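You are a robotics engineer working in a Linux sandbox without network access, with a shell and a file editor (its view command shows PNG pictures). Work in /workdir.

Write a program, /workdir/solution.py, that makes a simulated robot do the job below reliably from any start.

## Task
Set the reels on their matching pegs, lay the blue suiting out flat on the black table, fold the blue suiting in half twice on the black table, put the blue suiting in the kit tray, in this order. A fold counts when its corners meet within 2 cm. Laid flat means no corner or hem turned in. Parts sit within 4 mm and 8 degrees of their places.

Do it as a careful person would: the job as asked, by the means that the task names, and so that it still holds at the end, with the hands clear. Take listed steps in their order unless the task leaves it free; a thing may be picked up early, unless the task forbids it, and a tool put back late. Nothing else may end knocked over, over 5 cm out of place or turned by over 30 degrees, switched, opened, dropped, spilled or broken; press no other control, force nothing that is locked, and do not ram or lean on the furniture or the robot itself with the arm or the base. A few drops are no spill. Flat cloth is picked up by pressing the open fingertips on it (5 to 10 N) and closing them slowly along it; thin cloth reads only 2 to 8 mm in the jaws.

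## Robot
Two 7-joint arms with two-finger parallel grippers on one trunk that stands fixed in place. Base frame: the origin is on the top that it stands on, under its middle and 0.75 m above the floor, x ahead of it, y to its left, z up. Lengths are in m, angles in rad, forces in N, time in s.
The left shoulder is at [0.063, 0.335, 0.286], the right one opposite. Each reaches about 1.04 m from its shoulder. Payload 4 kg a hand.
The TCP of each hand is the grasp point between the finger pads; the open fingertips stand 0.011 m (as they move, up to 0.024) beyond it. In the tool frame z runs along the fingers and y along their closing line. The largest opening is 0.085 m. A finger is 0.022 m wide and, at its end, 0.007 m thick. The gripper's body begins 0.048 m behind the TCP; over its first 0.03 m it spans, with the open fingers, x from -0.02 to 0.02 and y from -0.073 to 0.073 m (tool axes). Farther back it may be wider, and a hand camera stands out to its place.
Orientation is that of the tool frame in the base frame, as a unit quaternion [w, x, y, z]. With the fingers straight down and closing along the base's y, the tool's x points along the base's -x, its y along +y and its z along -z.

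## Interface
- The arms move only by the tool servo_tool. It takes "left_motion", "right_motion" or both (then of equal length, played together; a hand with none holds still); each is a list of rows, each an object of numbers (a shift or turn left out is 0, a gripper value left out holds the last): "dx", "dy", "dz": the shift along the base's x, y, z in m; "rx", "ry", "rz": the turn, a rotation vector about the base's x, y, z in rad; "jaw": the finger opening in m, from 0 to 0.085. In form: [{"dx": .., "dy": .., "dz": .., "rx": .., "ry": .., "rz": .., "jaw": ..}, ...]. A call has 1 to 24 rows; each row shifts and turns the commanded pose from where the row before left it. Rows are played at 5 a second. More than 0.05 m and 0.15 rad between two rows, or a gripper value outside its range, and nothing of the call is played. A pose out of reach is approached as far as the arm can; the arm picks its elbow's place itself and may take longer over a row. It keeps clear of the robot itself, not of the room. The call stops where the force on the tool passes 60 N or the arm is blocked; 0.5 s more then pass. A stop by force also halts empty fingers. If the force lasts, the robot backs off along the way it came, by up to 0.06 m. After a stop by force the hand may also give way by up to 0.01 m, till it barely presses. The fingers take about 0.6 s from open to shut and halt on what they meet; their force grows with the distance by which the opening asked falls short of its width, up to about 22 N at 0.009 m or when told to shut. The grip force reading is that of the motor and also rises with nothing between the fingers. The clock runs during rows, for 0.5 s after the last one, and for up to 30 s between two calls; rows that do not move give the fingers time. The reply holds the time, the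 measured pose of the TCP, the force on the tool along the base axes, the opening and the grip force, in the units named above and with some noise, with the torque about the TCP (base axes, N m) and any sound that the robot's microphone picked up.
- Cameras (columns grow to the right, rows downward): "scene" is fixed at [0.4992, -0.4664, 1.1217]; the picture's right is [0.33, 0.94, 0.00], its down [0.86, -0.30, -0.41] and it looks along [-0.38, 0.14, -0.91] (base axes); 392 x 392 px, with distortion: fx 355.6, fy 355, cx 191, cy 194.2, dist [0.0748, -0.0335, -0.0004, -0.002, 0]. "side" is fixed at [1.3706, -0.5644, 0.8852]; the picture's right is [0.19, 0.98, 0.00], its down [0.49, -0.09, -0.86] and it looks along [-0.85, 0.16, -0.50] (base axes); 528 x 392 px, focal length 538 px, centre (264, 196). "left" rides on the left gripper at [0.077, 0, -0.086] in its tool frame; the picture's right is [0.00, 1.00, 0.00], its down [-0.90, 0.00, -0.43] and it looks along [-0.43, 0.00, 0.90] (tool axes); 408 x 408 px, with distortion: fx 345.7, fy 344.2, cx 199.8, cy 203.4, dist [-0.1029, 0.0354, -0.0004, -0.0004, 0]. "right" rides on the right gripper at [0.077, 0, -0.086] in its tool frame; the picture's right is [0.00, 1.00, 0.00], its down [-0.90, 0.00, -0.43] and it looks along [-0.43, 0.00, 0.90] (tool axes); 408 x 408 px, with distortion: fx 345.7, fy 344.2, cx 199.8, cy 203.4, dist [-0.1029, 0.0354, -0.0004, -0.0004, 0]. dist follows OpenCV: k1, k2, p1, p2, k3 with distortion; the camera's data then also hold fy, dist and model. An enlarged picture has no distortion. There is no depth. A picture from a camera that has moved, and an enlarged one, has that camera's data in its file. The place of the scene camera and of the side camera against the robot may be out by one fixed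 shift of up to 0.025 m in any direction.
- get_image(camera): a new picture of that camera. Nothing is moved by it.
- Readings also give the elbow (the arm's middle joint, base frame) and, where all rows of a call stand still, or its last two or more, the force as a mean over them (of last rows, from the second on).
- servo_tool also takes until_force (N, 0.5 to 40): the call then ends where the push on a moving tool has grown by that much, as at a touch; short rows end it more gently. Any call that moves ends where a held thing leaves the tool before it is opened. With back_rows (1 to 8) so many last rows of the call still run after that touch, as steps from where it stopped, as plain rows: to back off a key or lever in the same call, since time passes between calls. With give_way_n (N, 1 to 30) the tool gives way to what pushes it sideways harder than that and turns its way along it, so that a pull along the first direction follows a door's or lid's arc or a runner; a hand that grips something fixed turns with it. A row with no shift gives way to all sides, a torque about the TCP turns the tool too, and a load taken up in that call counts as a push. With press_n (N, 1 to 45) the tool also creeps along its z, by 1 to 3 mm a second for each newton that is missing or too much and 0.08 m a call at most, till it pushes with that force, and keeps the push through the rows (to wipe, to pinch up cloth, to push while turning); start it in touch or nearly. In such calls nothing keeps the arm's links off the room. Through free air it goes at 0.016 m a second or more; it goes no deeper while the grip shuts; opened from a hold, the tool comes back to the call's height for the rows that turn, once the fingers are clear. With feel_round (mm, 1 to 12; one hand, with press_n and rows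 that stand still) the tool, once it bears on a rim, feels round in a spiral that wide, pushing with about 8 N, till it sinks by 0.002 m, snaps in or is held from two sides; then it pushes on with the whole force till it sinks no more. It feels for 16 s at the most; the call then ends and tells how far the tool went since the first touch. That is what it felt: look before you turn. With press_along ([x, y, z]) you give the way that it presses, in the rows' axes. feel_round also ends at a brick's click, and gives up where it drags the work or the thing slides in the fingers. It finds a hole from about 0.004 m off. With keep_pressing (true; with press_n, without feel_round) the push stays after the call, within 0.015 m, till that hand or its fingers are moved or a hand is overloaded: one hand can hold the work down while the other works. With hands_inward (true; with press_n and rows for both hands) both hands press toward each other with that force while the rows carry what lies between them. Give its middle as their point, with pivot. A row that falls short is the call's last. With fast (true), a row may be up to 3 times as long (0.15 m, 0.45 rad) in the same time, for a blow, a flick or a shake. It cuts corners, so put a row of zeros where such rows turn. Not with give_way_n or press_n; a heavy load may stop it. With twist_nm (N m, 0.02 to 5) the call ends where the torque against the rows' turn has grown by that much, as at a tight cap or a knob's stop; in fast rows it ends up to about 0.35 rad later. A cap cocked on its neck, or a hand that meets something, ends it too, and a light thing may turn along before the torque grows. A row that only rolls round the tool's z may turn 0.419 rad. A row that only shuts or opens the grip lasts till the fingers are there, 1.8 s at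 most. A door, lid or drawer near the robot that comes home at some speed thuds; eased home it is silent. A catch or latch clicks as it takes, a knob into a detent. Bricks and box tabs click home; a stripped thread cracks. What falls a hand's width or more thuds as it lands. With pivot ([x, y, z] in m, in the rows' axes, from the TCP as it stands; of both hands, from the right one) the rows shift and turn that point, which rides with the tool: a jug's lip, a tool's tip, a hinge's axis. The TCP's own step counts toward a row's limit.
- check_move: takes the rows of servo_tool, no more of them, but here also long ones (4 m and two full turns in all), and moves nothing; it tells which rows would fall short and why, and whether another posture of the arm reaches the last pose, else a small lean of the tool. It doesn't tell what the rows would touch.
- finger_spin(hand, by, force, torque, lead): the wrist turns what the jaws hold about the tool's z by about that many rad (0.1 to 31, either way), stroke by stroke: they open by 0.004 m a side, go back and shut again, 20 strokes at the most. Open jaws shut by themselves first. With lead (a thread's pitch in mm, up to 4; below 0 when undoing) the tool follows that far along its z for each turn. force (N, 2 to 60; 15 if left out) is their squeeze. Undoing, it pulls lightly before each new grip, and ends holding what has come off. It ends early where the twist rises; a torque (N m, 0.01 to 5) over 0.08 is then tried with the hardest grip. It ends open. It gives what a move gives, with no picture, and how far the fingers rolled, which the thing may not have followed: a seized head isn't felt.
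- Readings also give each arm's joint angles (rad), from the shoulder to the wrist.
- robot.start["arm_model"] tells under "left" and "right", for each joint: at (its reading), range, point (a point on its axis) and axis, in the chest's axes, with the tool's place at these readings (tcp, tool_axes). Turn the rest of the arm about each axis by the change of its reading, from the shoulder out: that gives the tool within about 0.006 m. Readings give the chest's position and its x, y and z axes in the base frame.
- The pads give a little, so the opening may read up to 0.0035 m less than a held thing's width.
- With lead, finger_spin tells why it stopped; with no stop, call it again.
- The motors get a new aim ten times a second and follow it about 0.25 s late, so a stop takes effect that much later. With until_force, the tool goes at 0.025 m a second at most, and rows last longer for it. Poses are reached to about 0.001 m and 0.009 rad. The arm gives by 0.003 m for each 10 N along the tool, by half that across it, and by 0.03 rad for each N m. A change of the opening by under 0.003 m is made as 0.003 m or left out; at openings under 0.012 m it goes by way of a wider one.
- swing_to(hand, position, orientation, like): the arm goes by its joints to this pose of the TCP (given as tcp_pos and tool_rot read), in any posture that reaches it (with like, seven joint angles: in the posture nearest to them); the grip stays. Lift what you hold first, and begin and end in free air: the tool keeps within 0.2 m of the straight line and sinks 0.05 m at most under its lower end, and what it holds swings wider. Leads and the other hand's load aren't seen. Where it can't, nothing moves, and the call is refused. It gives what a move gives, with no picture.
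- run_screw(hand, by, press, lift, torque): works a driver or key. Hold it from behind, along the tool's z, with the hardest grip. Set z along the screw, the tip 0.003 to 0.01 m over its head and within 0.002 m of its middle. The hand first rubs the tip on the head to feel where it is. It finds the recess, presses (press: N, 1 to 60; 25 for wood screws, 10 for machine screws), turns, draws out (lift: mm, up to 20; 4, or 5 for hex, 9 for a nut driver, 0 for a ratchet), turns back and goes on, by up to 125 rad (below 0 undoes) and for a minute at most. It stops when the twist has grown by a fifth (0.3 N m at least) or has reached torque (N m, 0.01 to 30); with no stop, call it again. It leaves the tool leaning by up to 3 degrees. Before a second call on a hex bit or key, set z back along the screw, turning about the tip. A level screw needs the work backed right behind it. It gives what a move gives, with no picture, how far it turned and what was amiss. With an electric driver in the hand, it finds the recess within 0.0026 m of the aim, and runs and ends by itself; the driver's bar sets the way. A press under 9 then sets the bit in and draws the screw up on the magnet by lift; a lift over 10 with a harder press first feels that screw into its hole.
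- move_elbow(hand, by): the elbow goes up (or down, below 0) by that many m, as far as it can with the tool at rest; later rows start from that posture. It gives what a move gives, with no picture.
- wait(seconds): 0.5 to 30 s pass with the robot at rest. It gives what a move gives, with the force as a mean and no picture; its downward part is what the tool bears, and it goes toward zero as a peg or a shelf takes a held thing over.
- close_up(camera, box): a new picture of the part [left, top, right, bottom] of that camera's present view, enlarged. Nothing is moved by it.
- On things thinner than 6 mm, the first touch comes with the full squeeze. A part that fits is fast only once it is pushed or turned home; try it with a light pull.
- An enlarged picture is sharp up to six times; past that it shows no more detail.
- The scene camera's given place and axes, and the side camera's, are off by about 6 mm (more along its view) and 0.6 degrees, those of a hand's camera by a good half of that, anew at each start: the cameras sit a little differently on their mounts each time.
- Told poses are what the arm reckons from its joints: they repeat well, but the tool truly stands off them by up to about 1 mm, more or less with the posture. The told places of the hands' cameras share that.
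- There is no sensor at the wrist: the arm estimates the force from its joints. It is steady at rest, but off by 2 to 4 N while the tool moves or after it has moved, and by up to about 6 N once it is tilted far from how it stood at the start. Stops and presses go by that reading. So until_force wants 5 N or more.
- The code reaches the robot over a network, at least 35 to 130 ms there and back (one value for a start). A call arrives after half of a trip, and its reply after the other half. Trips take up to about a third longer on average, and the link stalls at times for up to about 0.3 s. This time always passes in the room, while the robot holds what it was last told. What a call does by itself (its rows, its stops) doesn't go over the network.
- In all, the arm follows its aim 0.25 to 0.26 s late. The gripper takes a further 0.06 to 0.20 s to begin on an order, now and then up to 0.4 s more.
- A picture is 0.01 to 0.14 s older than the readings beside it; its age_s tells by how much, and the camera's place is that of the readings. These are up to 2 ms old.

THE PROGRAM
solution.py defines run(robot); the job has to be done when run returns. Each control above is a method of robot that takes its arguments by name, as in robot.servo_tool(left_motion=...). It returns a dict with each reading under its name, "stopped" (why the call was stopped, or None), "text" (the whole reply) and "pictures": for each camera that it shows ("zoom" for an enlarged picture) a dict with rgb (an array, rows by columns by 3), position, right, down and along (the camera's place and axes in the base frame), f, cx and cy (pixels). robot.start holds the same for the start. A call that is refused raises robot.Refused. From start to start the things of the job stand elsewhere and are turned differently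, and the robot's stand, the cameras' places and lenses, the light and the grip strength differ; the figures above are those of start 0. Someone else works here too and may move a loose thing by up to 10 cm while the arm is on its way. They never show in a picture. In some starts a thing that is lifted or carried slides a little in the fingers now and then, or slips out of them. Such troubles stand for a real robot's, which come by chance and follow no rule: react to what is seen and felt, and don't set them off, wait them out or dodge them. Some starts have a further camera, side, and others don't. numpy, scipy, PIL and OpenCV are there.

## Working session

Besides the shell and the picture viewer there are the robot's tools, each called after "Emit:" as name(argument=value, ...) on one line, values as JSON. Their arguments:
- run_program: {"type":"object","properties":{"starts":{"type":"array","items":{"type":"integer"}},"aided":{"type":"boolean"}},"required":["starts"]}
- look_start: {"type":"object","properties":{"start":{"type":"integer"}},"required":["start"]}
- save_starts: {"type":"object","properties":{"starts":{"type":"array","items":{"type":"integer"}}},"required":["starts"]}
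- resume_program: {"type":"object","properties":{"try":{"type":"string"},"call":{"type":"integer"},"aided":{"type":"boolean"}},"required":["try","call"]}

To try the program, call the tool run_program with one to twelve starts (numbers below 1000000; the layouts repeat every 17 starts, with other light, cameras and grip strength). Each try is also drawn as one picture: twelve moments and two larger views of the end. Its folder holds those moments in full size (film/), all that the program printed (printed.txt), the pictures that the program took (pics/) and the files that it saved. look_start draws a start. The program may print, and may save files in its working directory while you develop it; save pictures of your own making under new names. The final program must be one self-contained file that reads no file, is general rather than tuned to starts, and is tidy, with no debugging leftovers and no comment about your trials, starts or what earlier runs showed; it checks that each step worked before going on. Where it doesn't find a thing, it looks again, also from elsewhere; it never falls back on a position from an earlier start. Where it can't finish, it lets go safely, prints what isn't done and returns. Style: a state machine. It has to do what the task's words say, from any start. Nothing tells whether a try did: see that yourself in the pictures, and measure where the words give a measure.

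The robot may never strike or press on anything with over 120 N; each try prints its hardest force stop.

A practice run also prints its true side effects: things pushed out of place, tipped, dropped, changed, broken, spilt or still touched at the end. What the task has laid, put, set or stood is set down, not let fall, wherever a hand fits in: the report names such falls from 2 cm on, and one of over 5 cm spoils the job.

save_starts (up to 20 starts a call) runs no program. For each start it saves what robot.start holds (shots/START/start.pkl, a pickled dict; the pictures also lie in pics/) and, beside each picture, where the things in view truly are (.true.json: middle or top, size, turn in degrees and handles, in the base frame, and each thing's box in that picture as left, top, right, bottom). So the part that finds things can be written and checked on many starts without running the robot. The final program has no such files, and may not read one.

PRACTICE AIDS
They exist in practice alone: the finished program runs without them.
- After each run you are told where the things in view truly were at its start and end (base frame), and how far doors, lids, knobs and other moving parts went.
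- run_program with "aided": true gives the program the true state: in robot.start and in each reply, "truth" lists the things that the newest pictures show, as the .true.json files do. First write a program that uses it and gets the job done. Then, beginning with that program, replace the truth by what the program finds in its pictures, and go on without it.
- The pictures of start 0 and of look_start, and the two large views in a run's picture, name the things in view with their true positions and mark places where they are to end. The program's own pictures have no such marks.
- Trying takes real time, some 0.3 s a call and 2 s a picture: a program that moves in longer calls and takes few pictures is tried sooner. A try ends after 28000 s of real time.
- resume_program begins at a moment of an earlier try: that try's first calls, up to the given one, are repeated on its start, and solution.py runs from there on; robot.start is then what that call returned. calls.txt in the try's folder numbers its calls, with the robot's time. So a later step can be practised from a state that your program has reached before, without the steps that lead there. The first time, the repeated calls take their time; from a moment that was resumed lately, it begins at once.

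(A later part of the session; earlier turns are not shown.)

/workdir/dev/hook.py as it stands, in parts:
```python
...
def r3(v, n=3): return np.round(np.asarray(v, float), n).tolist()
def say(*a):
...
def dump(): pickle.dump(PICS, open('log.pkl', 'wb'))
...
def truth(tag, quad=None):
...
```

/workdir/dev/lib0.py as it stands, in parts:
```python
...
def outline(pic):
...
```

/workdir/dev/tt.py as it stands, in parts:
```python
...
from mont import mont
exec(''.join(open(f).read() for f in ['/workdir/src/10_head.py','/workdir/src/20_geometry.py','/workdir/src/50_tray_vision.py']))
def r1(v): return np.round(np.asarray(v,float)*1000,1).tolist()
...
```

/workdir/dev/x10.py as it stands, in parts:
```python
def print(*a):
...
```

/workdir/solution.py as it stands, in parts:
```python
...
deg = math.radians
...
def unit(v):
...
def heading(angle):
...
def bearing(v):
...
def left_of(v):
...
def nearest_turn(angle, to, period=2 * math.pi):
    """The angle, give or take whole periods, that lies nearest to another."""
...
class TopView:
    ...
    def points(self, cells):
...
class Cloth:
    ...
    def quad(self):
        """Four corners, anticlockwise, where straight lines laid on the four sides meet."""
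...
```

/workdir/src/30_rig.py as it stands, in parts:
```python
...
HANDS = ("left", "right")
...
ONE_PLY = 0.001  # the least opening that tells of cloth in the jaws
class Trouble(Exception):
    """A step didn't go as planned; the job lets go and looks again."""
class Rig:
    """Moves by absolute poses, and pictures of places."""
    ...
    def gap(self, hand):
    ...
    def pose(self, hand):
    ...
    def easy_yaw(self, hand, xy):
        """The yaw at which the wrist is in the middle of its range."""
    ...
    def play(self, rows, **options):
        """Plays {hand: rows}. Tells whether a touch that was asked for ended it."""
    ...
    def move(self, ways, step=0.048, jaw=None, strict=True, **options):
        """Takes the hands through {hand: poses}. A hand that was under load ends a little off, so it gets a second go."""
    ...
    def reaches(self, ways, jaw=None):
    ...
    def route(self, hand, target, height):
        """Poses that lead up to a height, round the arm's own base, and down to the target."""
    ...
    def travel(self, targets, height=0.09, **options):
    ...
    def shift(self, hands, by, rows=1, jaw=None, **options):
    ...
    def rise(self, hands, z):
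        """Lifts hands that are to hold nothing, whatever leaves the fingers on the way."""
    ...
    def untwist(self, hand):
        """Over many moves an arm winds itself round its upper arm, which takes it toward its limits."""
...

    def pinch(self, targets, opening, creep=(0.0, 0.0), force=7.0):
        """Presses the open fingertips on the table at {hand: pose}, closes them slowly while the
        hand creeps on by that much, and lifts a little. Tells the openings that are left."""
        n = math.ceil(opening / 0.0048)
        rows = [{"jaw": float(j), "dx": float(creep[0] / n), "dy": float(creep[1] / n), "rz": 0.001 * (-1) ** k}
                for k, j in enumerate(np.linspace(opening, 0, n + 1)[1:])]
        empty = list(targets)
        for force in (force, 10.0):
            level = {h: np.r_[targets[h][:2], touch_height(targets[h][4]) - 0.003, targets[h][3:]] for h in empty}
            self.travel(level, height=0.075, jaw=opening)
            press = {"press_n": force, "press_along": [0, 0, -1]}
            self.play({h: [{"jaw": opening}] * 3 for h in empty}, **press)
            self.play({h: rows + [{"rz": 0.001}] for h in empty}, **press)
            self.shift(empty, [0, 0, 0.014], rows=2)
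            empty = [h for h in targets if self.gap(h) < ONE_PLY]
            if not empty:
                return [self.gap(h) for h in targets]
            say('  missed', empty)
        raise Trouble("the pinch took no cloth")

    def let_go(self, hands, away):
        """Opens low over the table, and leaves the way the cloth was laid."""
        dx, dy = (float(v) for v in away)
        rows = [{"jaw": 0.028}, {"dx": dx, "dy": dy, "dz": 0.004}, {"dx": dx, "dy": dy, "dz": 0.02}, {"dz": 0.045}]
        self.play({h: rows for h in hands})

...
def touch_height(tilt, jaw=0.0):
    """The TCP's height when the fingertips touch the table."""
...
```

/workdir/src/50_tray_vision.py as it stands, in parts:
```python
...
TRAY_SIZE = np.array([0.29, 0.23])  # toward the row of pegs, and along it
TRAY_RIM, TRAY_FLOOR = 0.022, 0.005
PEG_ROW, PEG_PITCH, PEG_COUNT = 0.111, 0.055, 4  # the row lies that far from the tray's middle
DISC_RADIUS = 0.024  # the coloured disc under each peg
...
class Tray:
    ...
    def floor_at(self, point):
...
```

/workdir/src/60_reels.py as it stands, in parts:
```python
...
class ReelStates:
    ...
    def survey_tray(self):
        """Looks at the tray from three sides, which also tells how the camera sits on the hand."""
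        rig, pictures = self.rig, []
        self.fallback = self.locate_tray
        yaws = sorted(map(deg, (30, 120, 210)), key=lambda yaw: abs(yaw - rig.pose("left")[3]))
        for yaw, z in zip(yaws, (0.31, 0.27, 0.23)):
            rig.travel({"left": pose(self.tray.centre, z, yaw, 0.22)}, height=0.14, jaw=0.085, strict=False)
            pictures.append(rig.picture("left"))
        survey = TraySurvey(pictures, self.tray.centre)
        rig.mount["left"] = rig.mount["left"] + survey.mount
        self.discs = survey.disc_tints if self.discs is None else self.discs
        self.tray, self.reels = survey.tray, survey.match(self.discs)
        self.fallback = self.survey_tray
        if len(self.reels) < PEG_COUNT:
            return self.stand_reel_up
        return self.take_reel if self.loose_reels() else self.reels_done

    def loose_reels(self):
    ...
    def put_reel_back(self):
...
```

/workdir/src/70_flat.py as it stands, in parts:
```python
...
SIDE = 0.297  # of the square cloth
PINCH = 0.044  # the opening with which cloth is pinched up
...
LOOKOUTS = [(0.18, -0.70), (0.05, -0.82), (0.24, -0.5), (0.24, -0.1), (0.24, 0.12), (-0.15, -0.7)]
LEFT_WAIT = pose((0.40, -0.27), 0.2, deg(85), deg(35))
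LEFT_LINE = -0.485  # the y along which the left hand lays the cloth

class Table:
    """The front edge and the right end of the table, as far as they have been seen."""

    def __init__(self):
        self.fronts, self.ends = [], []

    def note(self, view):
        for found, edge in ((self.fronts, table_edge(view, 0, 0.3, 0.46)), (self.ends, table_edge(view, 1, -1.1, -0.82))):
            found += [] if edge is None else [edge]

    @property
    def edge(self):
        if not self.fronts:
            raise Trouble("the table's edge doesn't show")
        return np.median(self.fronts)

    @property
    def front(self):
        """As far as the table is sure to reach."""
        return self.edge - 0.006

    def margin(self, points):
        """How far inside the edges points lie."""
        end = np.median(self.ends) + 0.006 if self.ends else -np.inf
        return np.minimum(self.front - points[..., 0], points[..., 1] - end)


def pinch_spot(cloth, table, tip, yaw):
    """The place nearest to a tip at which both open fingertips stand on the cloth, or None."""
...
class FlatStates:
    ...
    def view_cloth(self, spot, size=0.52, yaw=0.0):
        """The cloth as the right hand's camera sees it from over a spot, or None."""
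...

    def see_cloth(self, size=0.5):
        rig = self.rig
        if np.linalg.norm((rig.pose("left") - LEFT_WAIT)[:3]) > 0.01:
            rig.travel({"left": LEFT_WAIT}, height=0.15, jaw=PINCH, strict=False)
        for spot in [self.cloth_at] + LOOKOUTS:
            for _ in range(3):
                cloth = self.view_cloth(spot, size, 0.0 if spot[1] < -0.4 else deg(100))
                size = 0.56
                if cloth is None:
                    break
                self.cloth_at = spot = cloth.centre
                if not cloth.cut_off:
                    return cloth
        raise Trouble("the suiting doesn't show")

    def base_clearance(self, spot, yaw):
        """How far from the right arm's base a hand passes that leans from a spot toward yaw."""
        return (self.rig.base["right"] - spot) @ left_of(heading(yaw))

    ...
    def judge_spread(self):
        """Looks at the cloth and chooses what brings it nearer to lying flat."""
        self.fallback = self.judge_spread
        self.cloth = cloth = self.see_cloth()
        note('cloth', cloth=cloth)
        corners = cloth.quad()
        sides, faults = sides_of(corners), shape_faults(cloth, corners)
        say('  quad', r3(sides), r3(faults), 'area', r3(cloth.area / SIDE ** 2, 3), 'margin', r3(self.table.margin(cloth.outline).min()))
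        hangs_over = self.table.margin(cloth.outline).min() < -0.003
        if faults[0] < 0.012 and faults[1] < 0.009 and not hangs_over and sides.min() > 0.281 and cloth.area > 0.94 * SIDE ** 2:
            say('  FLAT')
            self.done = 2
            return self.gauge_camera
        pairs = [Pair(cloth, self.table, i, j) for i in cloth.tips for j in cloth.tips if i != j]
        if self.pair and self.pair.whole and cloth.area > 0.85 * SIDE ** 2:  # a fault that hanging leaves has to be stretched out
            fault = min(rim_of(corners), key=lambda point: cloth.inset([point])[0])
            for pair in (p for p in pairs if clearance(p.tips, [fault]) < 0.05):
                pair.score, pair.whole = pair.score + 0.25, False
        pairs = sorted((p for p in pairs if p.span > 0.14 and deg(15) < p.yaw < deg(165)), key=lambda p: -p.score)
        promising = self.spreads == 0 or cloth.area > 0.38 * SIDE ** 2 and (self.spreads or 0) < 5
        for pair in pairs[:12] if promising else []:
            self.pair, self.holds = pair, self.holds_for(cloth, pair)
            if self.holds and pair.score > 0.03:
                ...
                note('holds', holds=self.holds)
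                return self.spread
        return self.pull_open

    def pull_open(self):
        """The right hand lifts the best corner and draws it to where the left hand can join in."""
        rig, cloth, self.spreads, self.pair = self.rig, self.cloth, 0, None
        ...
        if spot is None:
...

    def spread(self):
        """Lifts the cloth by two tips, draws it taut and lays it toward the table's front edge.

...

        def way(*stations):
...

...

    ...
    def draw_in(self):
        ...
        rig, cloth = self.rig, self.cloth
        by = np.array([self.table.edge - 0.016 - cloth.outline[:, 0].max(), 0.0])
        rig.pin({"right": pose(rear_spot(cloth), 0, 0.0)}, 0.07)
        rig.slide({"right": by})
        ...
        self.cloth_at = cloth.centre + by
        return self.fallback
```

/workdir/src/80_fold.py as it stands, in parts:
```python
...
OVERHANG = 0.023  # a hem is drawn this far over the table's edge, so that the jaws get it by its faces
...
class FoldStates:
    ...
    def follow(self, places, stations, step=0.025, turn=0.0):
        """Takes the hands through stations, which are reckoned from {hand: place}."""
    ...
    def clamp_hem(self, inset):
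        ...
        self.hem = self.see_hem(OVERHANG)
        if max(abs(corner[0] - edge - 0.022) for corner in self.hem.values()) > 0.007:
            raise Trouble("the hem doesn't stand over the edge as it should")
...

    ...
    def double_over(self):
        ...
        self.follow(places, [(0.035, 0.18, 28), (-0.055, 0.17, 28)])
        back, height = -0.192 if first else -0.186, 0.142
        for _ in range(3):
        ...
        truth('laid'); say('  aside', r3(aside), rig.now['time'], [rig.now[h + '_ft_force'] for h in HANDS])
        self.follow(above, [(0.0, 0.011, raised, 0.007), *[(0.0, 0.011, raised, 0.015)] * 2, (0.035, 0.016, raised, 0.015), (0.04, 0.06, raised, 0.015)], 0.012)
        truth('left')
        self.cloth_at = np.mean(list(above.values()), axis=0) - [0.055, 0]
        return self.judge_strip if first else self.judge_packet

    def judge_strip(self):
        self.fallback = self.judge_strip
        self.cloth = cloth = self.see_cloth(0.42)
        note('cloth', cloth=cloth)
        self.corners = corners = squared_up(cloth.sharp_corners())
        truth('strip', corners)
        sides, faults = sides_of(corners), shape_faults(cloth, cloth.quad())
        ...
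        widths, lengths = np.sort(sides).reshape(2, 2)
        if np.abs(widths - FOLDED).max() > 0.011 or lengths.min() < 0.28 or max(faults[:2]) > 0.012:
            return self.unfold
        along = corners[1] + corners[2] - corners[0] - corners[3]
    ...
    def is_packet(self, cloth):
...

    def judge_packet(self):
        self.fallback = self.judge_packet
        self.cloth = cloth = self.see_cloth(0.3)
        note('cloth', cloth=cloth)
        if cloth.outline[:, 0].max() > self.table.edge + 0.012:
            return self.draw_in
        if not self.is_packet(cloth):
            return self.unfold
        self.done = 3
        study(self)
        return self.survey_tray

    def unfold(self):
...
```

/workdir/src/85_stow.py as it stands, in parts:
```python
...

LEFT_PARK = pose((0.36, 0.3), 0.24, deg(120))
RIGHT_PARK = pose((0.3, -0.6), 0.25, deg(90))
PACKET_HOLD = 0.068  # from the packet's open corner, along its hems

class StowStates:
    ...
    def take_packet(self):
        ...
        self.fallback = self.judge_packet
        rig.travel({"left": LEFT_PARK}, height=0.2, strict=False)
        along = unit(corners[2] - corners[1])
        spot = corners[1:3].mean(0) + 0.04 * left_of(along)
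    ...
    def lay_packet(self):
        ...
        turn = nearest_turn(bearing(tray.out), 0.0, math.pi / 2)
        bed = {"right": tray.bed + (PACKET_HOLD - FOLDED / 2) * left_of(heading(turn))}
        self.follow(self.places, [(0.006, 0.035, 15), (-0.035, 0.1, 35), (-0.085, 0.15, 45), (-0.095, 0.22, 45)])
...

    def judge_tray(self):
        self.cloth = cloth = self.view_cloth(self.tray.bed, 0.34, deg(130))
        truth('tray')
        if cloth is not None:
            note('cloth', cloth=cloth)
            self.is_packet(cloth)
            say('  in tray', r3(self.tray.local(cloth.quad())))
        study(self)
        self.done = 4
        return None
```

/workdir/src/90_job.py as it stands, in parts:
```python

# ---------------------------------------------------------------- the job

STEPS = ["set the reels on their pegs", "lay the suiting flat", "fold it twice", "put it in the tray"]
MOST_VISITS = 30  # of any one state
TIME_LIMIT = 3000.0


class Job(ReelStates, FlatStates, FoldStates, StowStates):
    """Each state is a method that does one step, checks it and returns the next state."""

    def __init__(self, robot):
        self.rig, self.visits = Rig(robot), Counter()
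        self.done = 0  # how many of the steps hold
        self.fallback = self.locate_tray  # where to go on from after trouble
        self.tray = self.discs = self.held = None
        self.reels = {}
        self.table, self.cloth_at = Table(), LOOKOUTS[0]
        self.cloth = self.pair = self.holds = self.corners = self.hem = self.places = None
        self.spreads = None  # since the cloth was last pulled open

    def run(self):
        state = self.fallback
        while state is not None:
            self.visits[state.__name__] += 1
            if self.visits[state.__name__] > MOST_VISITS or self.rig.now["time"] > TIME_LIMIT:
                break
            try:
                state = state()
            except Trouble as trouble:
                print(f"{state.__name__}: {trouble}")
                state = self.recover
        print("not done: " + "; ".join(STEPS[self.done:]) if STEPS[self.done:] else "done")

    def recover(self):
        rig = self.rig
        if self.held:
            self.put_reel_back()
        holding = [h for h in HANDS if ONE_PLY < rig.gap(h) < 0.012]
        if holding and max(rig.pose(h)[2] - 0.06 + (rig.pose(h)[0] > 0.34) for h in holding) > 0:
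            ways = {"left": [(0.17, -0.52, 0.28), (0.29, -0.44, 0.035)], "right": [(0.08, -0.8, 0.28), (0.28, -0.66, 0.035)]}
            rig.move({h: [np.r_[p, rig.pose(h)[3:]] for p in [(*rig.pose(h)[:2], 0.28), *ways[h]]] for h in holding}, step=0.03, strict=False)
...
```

```bash
cd /workdir && python - <<'EOF'
def sub(p, pairs):
    s=open(p).read()
    for a,b in pairs:
        if isinstance(a,tuple):
            i=s.index(a[0]); j=s.index(a[1],i) if a[1] else len(s); s=s[:i]+b+s[j:]
        else:
            assert s.count(a)==1,(p,a,s.count(a)); s=s.replace(a,b)
    open(p,'w').write(s)
open('dev/sub.py','w').write('''def sub(p, pairs):
    s=open(p).read()
    for a,b in pairs:
        if isinstance(a,tuple):
            i=s.index(a[0]); j=s.index(a[1],i) if a[1] else len(s); s=s[:i]+b+s[j:]
        else:
            assert s.count(a)==1,(p,a,s.count(a)); s=s.replace(a,b)
    open(p,'w').write(s)
''')
sub('src/30_rig.py',[(('    def pinch(self','    def let_go'),'''    def pinch(self, targets, opening, floor=0.0):
        """Presses the open fingertips on the cloth at {hand: pose}, closes them slowly and lifts a
        little. Tells the openings that are left."""
        n = math.ceil(opening / 0.0048)
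        rows = [{"jaw": float(j), "rz": 0.001 * (-1) ** k} for k, j in enumerate(np.linspace(opening, 0, n + 1)[1:])]
        empty = list(targets)
        for force in (7.0, 10.0):
            level = {h: np.r_[targets[h][:2], floor + touch_height(targets[h][4]) - 0.003, targets[h][3:]] for h in empty}
            self.travel(level, height=0.075 + 6 * floor, jaw=opening)
            press = {"press_n": force, "press_along": [0, 0, -1]}
            self.play({h: [{"jaw": opening}] * 3 for h in empty}, **press)
            self.play({h: rows + [{"rz": 0.001}] for h in empty}, **press)
            self.shift(empty, [0, 0, 0.014], rows=2)
            empty = [h for h in targets if self.gap(h) < ONE_PLY]
            if not empty:
                return [self.gap(h) for h in targets]
            say('  missed', empty)
        raise Trouble("the pinch took no cloth")

''')])
sub('src/50_tray_vision.py',[('''    @property
    def bed(self):''','''    def room(self, points):
        """How far points lie from the walls and the reels, be it in the free compartment or outside."""
        local = self.local(points)
        return np.maximum((np.abs(local) - TRAY_SIZE / 2).max(-1), BED_SIZE / 2 - np.abs(local - self.local(self.bed)).max(-1))

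    @property
    def bed(self):'''),
('TRAY_RIM, TRAY_FLOOR = 0.022, 0.005\n','TRAY_RIM, TRAY_FLOOR, BED_SIZE = 0.022, 0.005, 0.22\n')])
sub('src/60_reels.py',[('''        self.fallback = self.survey_tray
        if len(self.reels) < PEG_COUNT:
            return self.stand_reel_up
        return self.take_reel if self.loose_reels() else self.reels_done
''','''        self.fallback, self.reels_set = self.survey_tray, len(self.reels) == PEG_COUNT and not self.loose_reels()
        if len(self.reels) < PEG_COUNT:
            return self.stand_reel_up
        return self.after_reels if self.reels_set else self.take_reel
''')])
sub('src/70_flat.py',[
('LEFT_LINE = -0.485','LEFT_PARK = pose((0.36, 0.3), 0.24, deg(120))\nTRAY_SIDE = -0.42  # left of this y, the arms work over the tray\nLEFT_LINE = -0.485'),
(('    def see_cloth(self','    def base_clearance'),'''    def stand_by(self, place):
        rig = self.rig
        if np.linalg.norm((rig.pose("left") - place)[:3]) > 0.01:
            rig.travel({"left": place}, height=0.15, jaw=PINCH, strict=False)
            rig.untwist("left")

    def see_cloth(self, size=0.5):
        """The whole cloth, looked for where it was last and then all over the table."""
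        for spot in [self.cloth_at] + LOOKOUTS:
            for _ in range(3):
                if spot[1] > TRAY_SIDE:
                    self.stand_by(LEFT_PARK)
                elif self.rig.pose("right")[1] < TRAY_SIDE:
                    self.stand_by(LEFT_WAIT)
                cloth = self.view_cloth(spot, size, deg(130) if spot[1] > TRAY_SIDE else 0.0)
                size = 0.56
                if cloth is None:
                    break
                self.cloth_at = spot = cloth.centre
                if not cloth.cut_off:
                    note('cloth', cloth=cloth)
                    return cloth
        raise Trouble("the suiting doesn't show")

'''),
('''        self.fallback = self.judge_spread
        self.cloth = cloth = self.see_cloth()
        note('cloth', cloth=cloth)
''','''        self.fallback, self.done = self.judge_spread, 0
        self.cloth = cloth = self.see_cloth()
'''),
('''        if faults[0] < 0.012 and faults[1] < 0.009 and not hangs_over''','''        if cloth.outline[:, 0].max() > self.table.front + 0.003 and cloth.outline[:, 0].min() > 0.045 and cloth.area > 0.75 * SIDE ** 2:
            return self.draw_in
        if faults[0] < 0.012 and faults[1] < 0.009 and not hangs_over'''),
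('            self.done = 2\n','            self.done = 1\n'),
('''        promising = self.spreads == 0 or cloth.area > 0.38 * SIDE ** 2 and (self.spreads or 0) < 5
''','''        promising = self.spreads == 0 or cloth.area > 0.38 * SIDE ** 2 and (self.spreads or 0) < 5
        promising &= cloth.centre[1] < TRAY_SIDE
'''),
(('    def pull_open(self','    def spread(self'),'''    def lone_hold(self, cloth, way):
        """(pose, turn) with which the right hand takes the best tip in reach and makes it lead along a way."""
        rig = self.rig
        tips = sorted(cloth.tips, key=lambda i: -cloth.corner[i] - 3 * np.linalg.norm(cloth.outline[i] - cloth.centre))
        middle = cloth.view.points(np.unravel_index(cloth.depth.argmax(), cloth.depth.shape))
        for tip in [*cloth.outline[tips], middle, *cloth.outline[::20]]:
            near = cloth.outline[np.linalg.norm(cloth.outline - tip, axis=1) < 0.05]
            outward = bearing(tip - near.mean(0)) if len(near) else bearing(way)
            turn = nearest_turn(bearing(way) - outward, 0.0)
            yaw = nearest_turn(outward + math.pi / 2, rig.easy_yaw("right", tip) - 0.35 * turn, math.pi)
            spot = pinch_spot(cloth, self.table, tip, yaw)
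            if spot is not None and self.tray.room(spot) > 0.04:
                hold = pose(spot, 0.025, yaw)
                if rig.reaches({"right": rig.route("right", hold, 0.1)}, PINCH):
                    return hold, np.clip(yaw + turn, deg(-10), deg(250)) - yaw
        raise Trouble("no part of the suiting is in reach")

    def pull_open(self):
        """The right hand lifts the best corner and draws it to where the left hand can join in."""
        rig, cloth = self.rig, self.cloth
        self.fallback, self.done, self.spreads, self.pair = self.judge_spread, 0, 0, None
        start, end = np.array([0.06, -0.84]), np.array([self.table.front - 0.075, LEFT_LINE + 0.035])
        hold, turn = self.lone_hold(cloth, end - start)
        spot, yaw = hold[:2], hold[3]
        note('holds', holds={'right': hold})
        gaps = rig.pinch({"right": hold}, PINCH, self.tray.floor_at(spot))
        say('  pull', gaps)
        lift = [pose((spot + cloth.centre) / 2, 0.12, yaw)]
        if cloth.centre[1] > TRAY_SIDE:
            lift = rig.route("right", pose((0.3, -0.56), 0.46, yaw + turn), 0.46)
        rig.move({"right": lift + [pose(start, 0.22, yaw + turn)]}, step=0.04, strict=False)
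        rig.move({"right": [pose(start + 0.9 * (end - start), 0.05, yaw + turn), pose(end, 0.033, yaw + turn)]}, step=0.03, strict=False)
        rig.let_go(["right"], 0.012 * unit(end - start))
        self.cloth_at = end + 0.4 * (start - end)
        return self.judge_spread

'''),
('''        by = np.array([self.table.edge - 0.016 - cloth.outline[:, 0].max(), 0.0])
''','''        over = cloth.outline[:, 0].max() - self.table.edge
        by = np.array([-0.018 - over - 0.5 * max(over, 0), 0.0])  # what droops looks shorter than it is
        say('  draw in', r3(by))
'''),
])
sub('src/80_fold.py',[
('''        if max(abs(corner[0] - edge - 0.022) for corner in self.hem.values()) > 0.007:''','''        if max(abs(corner[0] - edge - OVERHANG) for corner in self.hem.values()) > 0.01:'''),
('back, height = -0.192 if first','back, height = -0.195 if first'),
('''        self.follow(above, [(0.0, 0.011, raised, 0.007)''','''        self.fallback = self.judge_strip if first else self.judge_packet
        self.follow(above, [(0.0, 0.011, raised, 0.007)'''),
('''        return self.judge_strip if first else self.judge_packet
''','''        return self.fallback
'''),
('''        self.fallback = self.judge_strip
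        self.cloth = cloth = self.see_cloth(0.42)
        note('cloth', cloth=cloth)
''','''        self.cloth = cloth = self.see_cloth(0.42)
        if cloth.outline[:, 0].max() > self.table.edge + 0.01:
            return self.draw_in
'''),
('''max(faults[:2]) > 0.012:
            return self.unfold''','''max(faults[:2]) > 0.012:
            return self.pull_open'''),
(('    def judge_packet(self',None),'''    def judge_packet(self):
        self.fallback = self.judge_packet
        self.cloth = cloth = self.see_cloth(0.3)
        if cloth.centre[1] > TRAY_SIDE:
            return self.judge_tray
        if cloth.outline[:, 0].max() > self.table.edge:
            return self.draw_in
        if not self.is_packet(cloth):
            return self.pull_open
        self.done, self.after_reels = 2, self.take_packet
        return self.survey_tray
'''),
])
sub('src/85_stow.py',[
('LEFT_PARK = pose((0.36, 0.3), 0.24, deg(120))\n',''),
('''        rig.travel({"left": LEFT_PARK}, height=0.2, strict=False)
''','''        self.stand_by(LEFT_PARK)
'''),
('''left_of(heading(turn))}''','''left_of(heading(turn)) - 0.005 * heading(turn)}'''),
(('    def judge_tray(self',None),'''    def judge_tray(self):
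        self.fallback = self.judge_tray
        self.cloth = cloth = self.see_cloth(0.34)
        truth('tray'); say('  in tray', r3(self.tray.local(cloth.quad())), r3(cloth.centre - self.tray.bed))
        if cloth.centre[1] < TRAY_SIDE:
            return self.judge_packet
        if not (self.is_packet(cloth) and self.tray.floor_at(cloth.centre) and self.tray.room(cloth.outline).min() > 0):
            return self.pull_open
        self.done, self.after_reels = 3, self.park
        self.rig.travel({"right": RIGHT_PARK}, height=0.25, strict=False)
        return self.survey_tray

    def park(self):
        self.stand_by(LEFT_PARK)
'''),
])
open('src/90_job.py','w').write('''

# ---------------------------------------------------------------- the job

CLOTH_STEPS = ["lay the suiting flat", "fold it twice", "put it in the tray"]
MOST_VISITS = 40  # of any one state
MOST_TROUBLES = 8  # of any one kind
TIME_LIMIT = 3000.0


class Job(ReelStates, FlatStates, FoldStates, StowStates):
    """Each state is a method that does one step, checks it and returns the next state."""

    def __init__(self, robot):
        self.rig, self.visits, self.troubles = Rig(robot), Counter(), Counter()
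        self.reels_set, self.done = False, 0  # how many of the cloth's steps are done
        self.fallback = self.locate_tray  # where to go on from after trouble
        self.after_reels = self.judge_spread  # and from a look that finds the reels on their pegs
        self.tray = self.discs = self.held = None
        self.reels = {}
        self.table, self.cloth_at = Table(), LOOKOUTS[0]
        self.cloth = self.pair = self.holds = self.corners = self.hem = self.places = None
        self.spreads = None  # since the cloth was last pulled open

    def worth_going_on(self):
        return (max(self.visits.values(), default=0) < MOST_VISITS and max(self.troubles.values(), default=0) < MOST_TROUBLES
                and self.rig.now["time"] < TIME_LIMIT)

    def run(self):
        state = self.fallback
        while state is not None and self.worth_going_on():
            self.visits[state.__name__] += 1
            try:
                state = state()
            except Trouble as trouble:
                print(f"{state.__name__}: {trouble}")
                say(f"{state.__name__}: {trouble}", self.rig.now['time']); truth('trouble')
                self.troubles[str(trouble)] += 1
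                state = self.recover
        if state is not None:
            with suppress(Trouble):
                self.recover()
        left = ["set the reels on their pegs"] * (not self.reels_set) + CLOTH_STEPS[self.done:]
        print("not done: " + "; ".join(left) if left else "done")

    def recover(self):
        """Sets down what the hands hold and takes them clear."""
        rig = self.rig
        if self.held:
            self.put_reel_back()
        poses = {h: rig.pose(h) for h in HANDS}
        on_edge = [h for h, p in poses.items() if abs(p[5]) > deg(40)]  # one jaw over the other
        holding = [h for h in HANDS if ONE_PLY < rig.gap(h) < 0.012]
        if any(poses[h][2] > 0.06 or poses[h][0] > 0.34 and h not in on_edge for h in holding):
            with suppress(Trouble):
                self.set_cloth_down(holding)
        rig.play({h: [{"jaw": max(min(rig.gap(h), 0.085), 0.016 if h in on_edge else 0.028)}] for h in HANDS})
        if on_edge:
            with suppress(Trouble):
                rig.shift(on_edge, [0.04, 0, 0.004], rows=3)
        rig.rise(HANDS, 0.1)
        return self.fallback

    def set_cloth_down(self, hands):
        """Carries hanging cloth back over the table and lays it there."""
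        ways = {}
        for hand in hands:
            p = self.rig.pose(hand)
            y = min(p[1], {"left": -0.46, "right": -0.56}[hand])
            ways[hand] = [np.r_[place, p[3:]] for place in ((*p[:2], max(p[2], 0.28)), (0.28, y, 0.28), (0.17, y, 0.26), (0.3, y, 0.045))]
            self.cloth_at = np.array([0.22, y - 0.05])
        self.rig.move(ways, step=0.03, strict=False)


def run(robot):
    Job(robot).run()
''')
EOF
cat > dev/x3.py <<'EOF'
def run(robot):
    global TIME_LIMIT
    TIME_LIMIT = 750
    job = Job(robot)
    try: job.run()
    finally:
        say(dict(job.visits), job.rig.now['time'])
        dump()
EOF
dev/b.sh dev/hook.py dev/x3.py; python -m pyflakes solution.py 2>/dev/null | head; grep -n "unfold\|reels_done\|creep" src/*.py
```

```text
1537 solution.py
```

Emit:
run_program(starts=[510,511,512,513,514,515,516,517,518,519,520,521], aided=true)

```text
start 510: the program ran to its end; ended at 752 s after 395 calls; force stops 0; side effects: none; picture: runs/055_start510/film.png
truly, at the start (base frame, m): kit tray middle [0.19, -0.056, 0.02], turned -4.0 degrees; cream thread reel middle [0.235, -0.129, 0.031], turned -4.0 degrees; teal thread reel middle [0.131, -0.114, 0.031], turned -4.0 degrees; orange thread reel middle [0.149, -0.033, 0.031], turned -4.0 degrees; purple thread reel middle [0.246, -0.048, 0.031], turned -4.0 degrees; blue suiting middle [0.043, -0.79, 0.013], its own corners [[-0.052, -0.8, 0.0], [-0.028, -0.708, 0.0], [0.006, -0.696, 0.003], [0.137, -0.892, 0.0]], 33% lying open; black table top [-0.057, -0.129, 0.0], turned 90.0 degrees; kit tray top [0.188, -0.086, 0.005], turned -4.0 degrees
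truly, at the end (base frame, m): kit tray middle [0.19, -0.056, 0.02], turned -4.0 degrees; cream thread reel middle [0.114, 0.062, 0.031], turned -14.0 degrees; teal thread reel middle [0.169, 0.058, 0.031], turned -4.0 degrees; orange thread reel middle [0.225, 0.055, 0.031], turned -5.0 degrees; purple thread reel middle [0.278, 0.051, 0.031], turned -4.0 degrees; blue suiting middle [0.244, -0.534, 0.006], its own corners [[0.225, -0.588, 0.0], [0.188, -0.609, 0.001], [0.103, -0.418, 0.006], [0.314, -0.477, 0.0]], 59% lying open; black table top [-0.057, -0.129, 0.0], turned 90.0 degrees; kit tray top [0.188, -0.086, 0.005], turned -4.0 degrees
draw_back: too little of the suiting lies on the table
draw_back: too little of the suiting lies on the table
not done: lay the suiting flat; fold it twice; put it in the tray

start 511: the program ran to its end; ended at 377 s after 192 calls; force stops 0; side effects: none; picture: runs/055_start511/film.png
truly, at the start (base frame, m): kit tray middle [0.199, -0.074, 0.02], turned 3.0 degrees; cream thread reel middle [0.252, -0.142, 0.031], turned 3.0 degrees; teal thread reel middle [0.147, -0.139, 0.031], turned 3.0 degrees; orange thread reel middle [0.156, -0.056, 0.031], turned 3.0 degrees; purple thread reel middle [0.254, -0.06, 0.031], turned 3.0 degrees; blue suiting middle [0.022, -0.807, 0.014], its own corners [[-0.07, -0.821, 0.0], [-0.019, -0.708, 0.0], [-0.008, -0.748, 0.003], [0.101, -0.916, 0.0]], 28% lying open; black table top [-0.057, -0.129, 0.0], turned 90.0 degrees; kit tray top [0.2, -0.105, 0.005], turned 3.0 degrees
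truly, at the end (base frame, m): kit tray middle [0.199, -0.074, 0.02], turned 3.0 degrees; cream thread reel middle [0.112, 0.033, 0.031], turned 3.0 degrees; teal thread reel middle [0.166, 0.036, 0.031], turned 3.0 degrees; orange thread reel middle [0.22, 0.04, 0.031], turned 3.0 degrees; purple thread reel middle [0.275, 0.042, 0.031], turned 9.0 degrees; blue suiting middle [0.202, -0.106, 0.007], its own corners [[0.283, -0.166, 0.006], [0.281, -0.168, 0.005], [0.272, -0.166, 0.007], [0.283, -0.162, 0.006]], 27% lying open; black table top [-0.057, -0.129, 0.0], turned 90.0 degrees; kit tray top [0.2, -0.105, 0.005], turned 3.0 degrees
done

start 512: the program ran to its end; ended at 593 s after 302 calls; force stops 0; side effects: none; picture: runs/055_start512/film.png
truly, at the start (base frame, m): kit tray middle [0.221, -0.154, 0.02], turned 89.0 degrees; cream thread reel middle [0.292, -0.105, 0.031], turned 89.0 degrees; teal thread reel middle [0.283, -0.21, 0.031], turned 89.0 degrees; orange thread reel middle [0.201, -0.196, 0.031], turned 89.0 degrees; purple thread reel middle [0.21, -0.098, 0.031], turned 89.0 degrees; blue suiting middle [0.09, -0.758, 0.013], its own corners [[0.03, -0.821, 0.004], [0.01, -0.695, 0.014], [0.05, -0.722, 0.02], [0.215, -0.829, 0.0]], 32% lying open; black table top [-0.057, -0.129, 0.0], turned 90.0 degrees; kit tray top [0.252, -0.155, 0.005], turned 89.0 degrees
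truly, at the end (base frame, m): kit tray middle [0.221, -0.154, 0.02], turned 89.0 degrees; cream thread reel middle [0.108, -0.235, 0.031], turned 89.0 degrees; teal thread reel middle [0.109, -0.181, 0.031], turned 89.0 degrees; orange thread reel middle [0.11, -0.125, 0.031], turned 89.0 degrees; purple thread reel middle [0.11, -0.07, 0.031], turned 89.0 degrees; blue suiting middle [0.25, -0.505, 0.002], its own corners [[0.105, -0.589, 0.0], [0.113, -0.586, 0.001], [0.403, -0.554, -0.006], [0.396, -0.566, -0.011]], 52% lying open; black table top [-0.057, -0.129, 0.0], turned 90.0 degrees; kit tray top [0.252, -0.154, 0.005], turned 89.0 degrees; small card sheet middle [-0.107, -0.345, 0.0], its own corners [[0.025, -0.47, 0.0], [-0.034, -0.179, 0.0], [-0.24, -0.221, 0.001], [-0.18, -0.512, 0.0]], 100% lying open; narrow cloth offcut middle [-0.065, -0.171, 0.001], its own corners [[0.006, -0.225, 0.001], [-0.049, -0.122, 0.002], [-0.132, -0.151, 0.0], [-0.134, -0.205, 0.012]], 100% lying open; large card sheet middle [-0.27, -0.354, 0.036], its own corners [[-0.086, -0.502, 0.001], [-0.111, -0.2, 0.005], [-0.486, -0.221, 0.057], [-0.4, -0.52, 0.052]], 100% lying open
spread: the pinch took no cloth
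take_hem: the left hand fell short of its pose
take_hem: the hem doesn't stand over the edge as it should
draw_in: the right hand fell short of its pose
draw_in: the right hand fell short of its pose
draw_in: the right hand fell short of its pose
draw_in: the right hand fell short of its pose
draw_in: the right hand fell short of its pose
draw_in: the right hand fell short of its pose
draw_in: the right hand fell short of its pose
draw_in: the right hand fell short of its pose
not done: fold it twice; put it in the tray

start 513: the program ran to its end; ended at 451 s after 232 calls; force stops 0; side effects: none; picture: runs/055_start513/film.png
truly, at the start (base frame, m): kit tray middle [0.226, -0.1, 0.02], turned 172.0 degrees; cream thread reel middle [0.186, -0.023, 0.031], turned 172.0 degrees; teal thread reel middle [0.289, -0.047, 0.031], turned 172.0 degrees; orange thread reel middle [0.264, -0.126, 0.031], turned 172.0 degrees; purple thread reel middle [0.169, -0.104, 0.031], turned 172.0 degrees; blue suiting middle [0.095, -0.826, 0.014], its own corners [[0.006, -0.848, 0.002], [0.021, -0.738, 0.0], [0.055, -0.762, 0.001], [0.211, -0.891, 0.0]], 29% lying open; black table top [-0.057, -0.129, 0.0], turned 90.0 degrees; kit tray top [0.23, -0.07, 0.005], turned 172.0 degrees
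truly, at the end (base frame, m): kit tray middle [0.225, -0.101, 0.02], turned 172.0 degrees; cream thread reel middle [0.291, -0.224, 0.031], turned 171.0 degrees; teal thread reel middle [0.236, -0.216, 0.031], turned 170.0 degrees; orange thread reel middle [0.182, -0.208, 0.031], turned 171.0 degrees; purple thread reel middle [0.127, -0.2, 0.031], turned 171.0 degrees; blue suiting middle [0.229, -0.076, 0.007], its own corners [[0.298, -0.151, 0.005], [0.297, -0.149, 0.006], [0.301, -0.147, 0.006], [0.292, -0.142, 0.007]], 26% lying open; black table top [-0.057, -0.129, 0.0], turned 90.0 degrees; kit tray top [0.229, -0.071, 0.005], turned 172.0 degrees
take_hem: stopped in row 1 (right hand): the arm was blocked (hand on something outside); the commanded pose is now the measured one
done

start 514: the program ran to its end; ended at 784 s after 395 calls; force stops 0; side effects: none; picture: runs/055_start514/film.png
truly, at the start (base frame, m): kit tray middle [0.22, -0.071, 0.02], turned -2.0 degrees; cream thread reel middle [0.268, -0.142, 0.031], turned -2.0 degrees; teal thread reel middle [0.163, -0.131, 0.031], turned -2.0 degrees; orange thread reel middle [0.179, -0.049, 0.031], turned -2.0 degrees; purple thread reel middle [0.276, -0.06, 0.031], turned -2.0 degrees; blue suiting middle [0.092, -0.765, 0.012], its own corners [[0.01, -0.77, 0.0], [0.044, -0.674, 0.0], [0.104, -0.668, 0.036], [0.184, -0.881, 0.0]], 37% lying open; black table top [-0.057, -0.128, 0.0], turned 90.0 degrees; kit tray top [0.219, -0.101, 0.005], turned -2.0 degrees
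truly, at the end (base frame, m): kit tray middle [0.22, -0.07, 0.02], turned -2.0 degrees; cream thread reel middle [0.142, 0.045, 0.031], turned -2.0 degrees; teal thread reel middle [0.196, 0.043, 0.031], turned -2.0 degrees; orange thread reel middle [0.252, 0.041, 0.031], turned -2.0 degrees; purple thread reel middle [0.306, 0.039, 0.031], turned -2.0 degrees; blue suiting middle [0.229, -0.52, 0.011], its own corners [[0.306, -0.476, 0.0], [0.191, -0.469, 0.001], [0.278, -0.568, 0.0], [0.201, -0.482, 0.001]], 24% lying open; black table top [-0.057, -0.128, 0.0], turned 90.0 degrees; kit tray top [0.219, -0.101, 0.005], turned -2.0 degrees; small card sheet middle [-0.107, -0.345, 0.0], its own corners [[0.025, -0.47, 0.0], [-0.034, -0.179, 0.0], [-0.24, -0.221, 0.001], [-0.18, -0.512, 0.0]], 100% lying open
not done: lay the suiting flat; fold it twice; put it in the tray

start 515: the program ran to its end; ended at 380 s after 198 calls; force stops 0; side effects: none; picture: runs/055_start515/film.png
truly, at the start (base frame, m): kit tray middle [0.237, -0.074, 0.02], turned 9.0 degrees; cream thread reel middle [0.297, -0.135, 0.031], turned 9.0 degrees; teal thread reel middle [0.193, -0.144, 0.031], turned 9.0 degrees; orange thread reel middle [0.192, -0.061, 0.031], turned 9.0 degrees; purple thread reel middle [0.29, -0.053, 0.031], turned 9.0 degrees; blue suiting middle [0.078, -0.795, 0.015], its own corners [[-0.015, -0.844, 0.019], [0.003, -0.724, 0.018], [0.042, -0.719, 0.0], [0.184, -0.871, 0.0]], 29% lying open; black table top [-0.057, -0.128, 0.0], turned 90.0 degrees; kit tray top [0.242, -0.104, 0.005], turned 9.0 degrees
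truly, at the end (base frame, m): kit tray middle [0.237, -0.074, 0.02], turned 9.0 degrees; cream thread reel middle [0.137, 0.024, 0.031], turned 11.0 degrees; teal thread reel middle [0.191, 0.033, 0.031], turned 11.0 degrees; orange thread reel middle [0.246, 0.042, 0.031], turned 11.0 degrees; purple thread reel middle [0.3, 0.05, 0.031], turned 9.0 degrees; blue suiting middle [0.242, -0.106, 0.007], its own corners [[0.329, -0.156, 0.005], [0.329, -0.157, 0.006], [0.33, -0.156, 0.006], [0.322, -0.149, 0.007]], 27% lying open; black table top [-0.057, -0.128, 0.0], turned 90.0 degrees; kit tray top [0.242, -0.104, 0.005], turned 9.0 degrees
done

start 516: the program ran to its end; ended at 459 s after 229 calls; force stops 0; side effects: none; picture: runs/055_start516/film.png
truly, at the start (base frame, m): kit tray middle [0.183, -0.093, 0.02], turned 179.0 degrees; cream thread reel middle [0.134, -0.022, 0.031], turned 179.0 degrees; teal thread reel middle [0.239, -0.032, 0.031], turned 179.0 degrees; orange thread reel middle [0.224, -0.114, 0.031], turned 179.0 degrees; purple thread reel middle [0.126, -0.104, 0.031], turned 179.0 degrees; blue suiting middle [0.062, -0.809, 0.013], its own corners [[-0.023, -0.846, 0.0], [0.011, -0.722, 0.0], [0.031, -0.721, 0.002], [0.159, -0.913, 0.0]], 33% lying open; black table top [-0.057, -0.228, 0.0], turned 90.0 degrees; kit tray top [0.183, -0.063, 0.005], turned 179.0 degrees
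truly, at the end (base frame, m): kit tray middle [0.183, -0.093, 0.02], turned 179.0 degrees; cream thread reel middle [0.263, -0.206, 0.031], turned 179.0 degrees; teal thread reel middle [0.208, -0.205, 0.031], turned 178.0 degrees; orange thread reel middle [0.153, -0.205, 0.031], turned 179.0 degrees; purple thread reel middle [0.097, -0.204, 0.031], turned 179.0 degrees; blue suiting middle [0.182, -0.066, 0.007], its own corners [[0.261, -0.132, 0.008], [0.252, -0.135, 0.005], [0.255, -0.124, 0.009], [0.259, -0.13, 0.009]], 27% lying open; black table top [-0.057, -0.228, 0.0], turned 90.0 degrees; kit tray top [0.183, -0.063, 0.005], turned 179.0 degrees
take_hem: the left hand fell short of its pose
done

start 517: the program ran to its end; ended at 752 s after 394 calls; force stops 0; side effects: none; picture: runs/055_start517/film.png
truly, at the start (base frame, m): kit tray middle [0.19, -0.018, 0.02], turned -174.0 degrees; cream thread reel middle [0.133, 0.046, 0.031], turned -174.0 degrees; teal thread reel middle [0.238, 0.05, 0.031], turned -174.0 degrees; orange thread reel middle [0.234, -0.033, 0.031], turned -174.0 degrees; purple thread reel middle [0.136, -0.036, 0.031], turned -174.0 degrees; blue suiting middle [0.013, -0.764, 0.014], its own corners [[-0.054, -0.803, 0.0], [-0.077, -0.708, 0.022], [-0.045, -0.712, 0.002], [0.139, -0.829, 0.0]], 29% lying open; black table top [-0.057, -0.128, 0.0], turned 90.0 degrees; kit tray top [0.187, 0.012, 0.005], turned -174.0 degrees
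truly, at the end (base frame, m): kit tray middle [0.19, -0.018, 0.02], turned -174.0 degrees; cream thread reel middle [0.286, -0.12, 0.031], turned -173.0 degrees; teal thread reel middle [0.23, -0.126, 0.031], turned -173.0 degrees; orange thread reel middle [0.176, -0.132, 0.031], turned -172.0 degrees; purple thread reel middle [0.121, -0.138, 0.031], turned -173.0 degrees; blue suiting middle [0.282, -0.499, 0.002], its own corners [[0.361, -0.561, 0.0], [0.355, -0.565, 0.004], [0.355, -0.564, 0.004], [0.348, -0.57, 0.005]], 27% lying open; black table top [-0.057, -0.128, 0.0], turned 90.0 degrees; kit tray top [0.187, 0.012, 0.005], turned -174.0 degrees
truly, parts that move: brown carton front bottom flap turns from 90 (shut) to 0 (open) degrees: 0 at the start, 0 to 0 on the way, 0 at the end
not done: put it in the tray

start 518: the program ran to its end; ended at 414 s after 211 calls; force stops 0; side effects: none; picture: runs/055_start518/film.png
truly, at the start (base frame, m): kit tray middle [0.21, -0.091, 0.02], turned 165.0 degrees; cream thread reel middle [0.181, -0.01, 0.031], turned 165.0 degrees; teal thread reel middle [0.28, -0.045, 0.031], turned 165.0 degrees; orange thread reel middle [0.246, -0.121, 0.031], turned 165.0 degrees; purple thread reel middle [0.153, -0.088, 0.031], turned 165.0 degrees; blue suiting middle [0.03, -0.778, 0.014], its own corners [[-0.055, -0.815, 0.008], [-0.048, -0.7, 0.02], [-0.013, -0.707, 0.0], [0.144, -0.828, 0.0]], 27% lying open; black table top [-0.057, -0.128, 0.0], turned 90.0 degrees; kit tray top [0.218, -0.061, 0.005], turned 165.0 degrees
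truly, at the end (base frame, m): kit tray middle [0.21, -0.091, 0.02], turned 165.0 degrees; cream thread reel middle [0.261, -0.221, 0.031], turned 165.0 degrees; teal thread reel middle [0.207, -0.205, 0.031], turned 165.0 degrees; orange thread reel middle [0.154, -0.191, 0.031], turned 165.0 degrees; purple thread reel middle [0.102, -0.178, 0.031], turned 165.0 degrees; blue suiting middle [0.25, -0.504, 0.001], its own corners [[0.109, -0.585, 0.001], [0.106, -0.585, 0.0], [0.395, -0.567, -0.011], [0.399, -0.556, -0.011]], 51% lying open; black table top [-0.057, -0.128, 0.0], turned 90.0 degrees; kit tray top [0.218, -0.061, 0.005], turned 165.0 degrees; small card sheet middle [-0.107, -0.345, 0.0], its own corners [[0.025, -0.47, 0.0], [-0.034, -0.179, 0.0], [-0.24, -0.221, 0.001], [-0.18, -0.512, 0.0]], 100% lying open; narrow cloth offcut middle [-0.065, -0.171, 0.001], its own corners [[0.005, -0.225, 0.001], [-0.049, -0.122, 0.002], [-0.132, -0.151, 0.0], [-0.134, -0.205, 0.012]], 100% lying open; large card sheet middle [-0.27, -0.354, 0.036], its own corners [[-0.086, -0.502, 0.001], [-0.111, -0.2, 0.005], [-0.486, -0.221, 0.057], [-0.4, -0.519, 0.052]], 100% lying open
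take_hem: the hem doesn't stand over the edge as it should
draw_in: the right hand fell short of its pose
draw_in: the right hand fell short of its pose
draw_in: the right hand fell short of its pose
draw_in: the right hand fell short of its pose
draw_in: the right hand fell short of its pose
draw_in: the right hand fell short of its pose
draw_in: the right hand fell short of its pose
draw_in: the right hand fell short of its pose
not done: fold it twice; put it in the tray

start 519: the program ran to its end; ended at 406 s after 200 calls; force stops 0; side effects: none; picture: runs/055_start519/film.png
truly, at the start (base frame, m): kit tray middle [0.235, -0.069, 0.02], turned -9.0 degrees; cream thread reel middle [0.274, -0.146, 0.031], turned -9.0 degrees; teal thread reel middle [0.171, -0.122, 0.031], turned -9.0 degrees; orange thread reel middle [0.196, -0.043, 0.031], turned -9.0 degrees; purple thread reel middle [0.292, -0.065, 0.031], turned -9.0 degrees; blue suiting middle [0.091, -0.721, 0.015], its own corners [[0.005, -0.743, 0.01], [0.025, -0.647, 0.023], [0.046, -0.659, 0.004], [0.21, -0.792, 0.0]], 28% lying open; black table top [-0.057, -0.128, 0.0], turned 90.0 degrees; kit tray top [0.23, -0.099, 0.005], turned -9.0 degrees
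truly, at the end (base frame, m): kit tray middle [0.235, -0.069, 0.02], turned -8.0 degrees; cream thread reel middle [0.169, 0.055, 0.031], turned -9.0 degrees; teal thread reel middle [0.224, 0.047, 0.031], turned -9.0 degrees; orange thread reel middle [0.278, 0.039, 0.031], turned -10.0 degrees; purple thread reel middle [0.333, 0.03, 0.031], turned -9.0 degrees; blue suiting middle [0.231, -0.098, 0.007], its own corners [[0.296, -0.175, 0.007], [0.296, -0.176, 0.005], [0.288, -0.173, 0.007], [0.298, -0.169, 0.008]], 26% lying open; black table top [-0.057, -0.128, 0.0], turned 90.0 degrees; kit tray top [0.23, -0.099, 0.005], turned -8.0 degrees
done

start 520: the program ran to its end; ended at 428 s after 210 calls; force stops 0; side effects: none; picture: runs/055_start520/film.png
truly, at the start (base frame, m): kit tray middle [0.232, -0.001, 0.02], turned 5.0 degrees; cream thread reel middle [0.289, -0.066, 0.031], turned 5.0 degrees; teal thread reel middle [0.183, -0.068, 0.031], turned 5.0 degrees; orange thread reel middle [0.189, 0.015, 0.031], turned 5.0 degrees; purple thread reel middle [0.287, 0.016, 0.031], turned 5.0 degrees; blue suiting middle [0.02, -0.748, 0.014], its own corners [[-0.062, -0.771, 0.0], [-0.028, -0.649, 0.0], [-0.01, -0.704, 0.012], [0.107, -0.856, 0.0]], 30% lying open; black table top [-0.057, -0.129, 0.0], turned 90.0 degrees; kit tray top [0.235, -0.032, 0.005], turned 5.0 degrees
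truly, at the end (base frame, m): kit tray middle [0.232, -0.002, 0.02], turned 5.0 degrees; cream thread reel middle [0.139, 0.101, 0.031], turned 6.0 degrees; teal thread reel middle [0.194, 0.106, 0.031], turned 7.0 degrees; orange thread reel middle [0.248, 0.112, 0.031], turned 15.0 degrees; purple thread reel middle [0.303, 0.118, 0.031], turned 6.0 degrees; blue suiting middle [0.234, -0.034, 0.007], its own corners [[0.319, -0.087, 0.006], [0.314, -0.094, 0.005], [0.313, -0.085, 0.015], [0.307, -0.076, 0.006]], 27% lying open; black table top [-0.057, -0.129, 0.0], turned 90.0 degrees; kit tray top [0.235, -0.032, 0.005], turned 5.0 degrees
spread: stopped in row 2 (left hand): the held thing left the tool; the commanded pose is now the measured one
done

start 521: the program ran to its end; ended at 411 s after 205 calls; force stops 0; side effects: none; picture: runs/055_start521/film.png
truly, at the start (base frame, m): kit tray middle [0.227, -0.012, 0.02], turned -5.0 degrees; cream thread reel middle [0.271, -0.086, 0.031], turned -5.0 degrees; teal thread reel middle [0.167, -0.07, 0.031], turned -5.0 degrees; orange thread reel middle [0.187, 0.011, 0.031], turned -5.0 degrees; purple thread reel middle [0.284, -0.005, 0.031], turned -5.0 degrees; blue suiting middle [0.1, -0.777, 0.016], its own corners [[0.011, -0.791, 0.001], [0.039, -0.688, 0.0], [0.064, -0.714, 0.003], [0.182, -0.885, 0.003]], 27% lying open; black table top [-0.057, -0.128, 0.0], turned 90.0 degrees; kit tray top [0.225, -0.043, 0.005], turned -5.0 degrees
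truly, at the end (base frame, m): kit tray middle [0.227, -0.012, 0.02], turned -4.0 degrees; cream thread reel middle [0.152, 0.106, 0.031], turned -6.0 degrees; teal thread reel middle [0.209, 0.101, 0.031], turned -5.0 degrees; orange thread reel middle [0.263, 0.097, 0.031], turned -5.0 degrees; purple thread reel middle [0.317, 0.093, 0.031], turned -5.0 degrees; blue suiting middle [0.224, -0.045, 0.007], its own corners [[0.296, -0.118, 0.006], [0.293, -0.118, 0.005], [0.291, -0.109, 0.007], [0.297, -0.111, 0.006]], 27% lying open; black table top [-0.057, -0.128, 0.0], turned 90.0 degrees; kit tray top [0.224, -0.043, 0.005], turned -4.0 degrees
done
```

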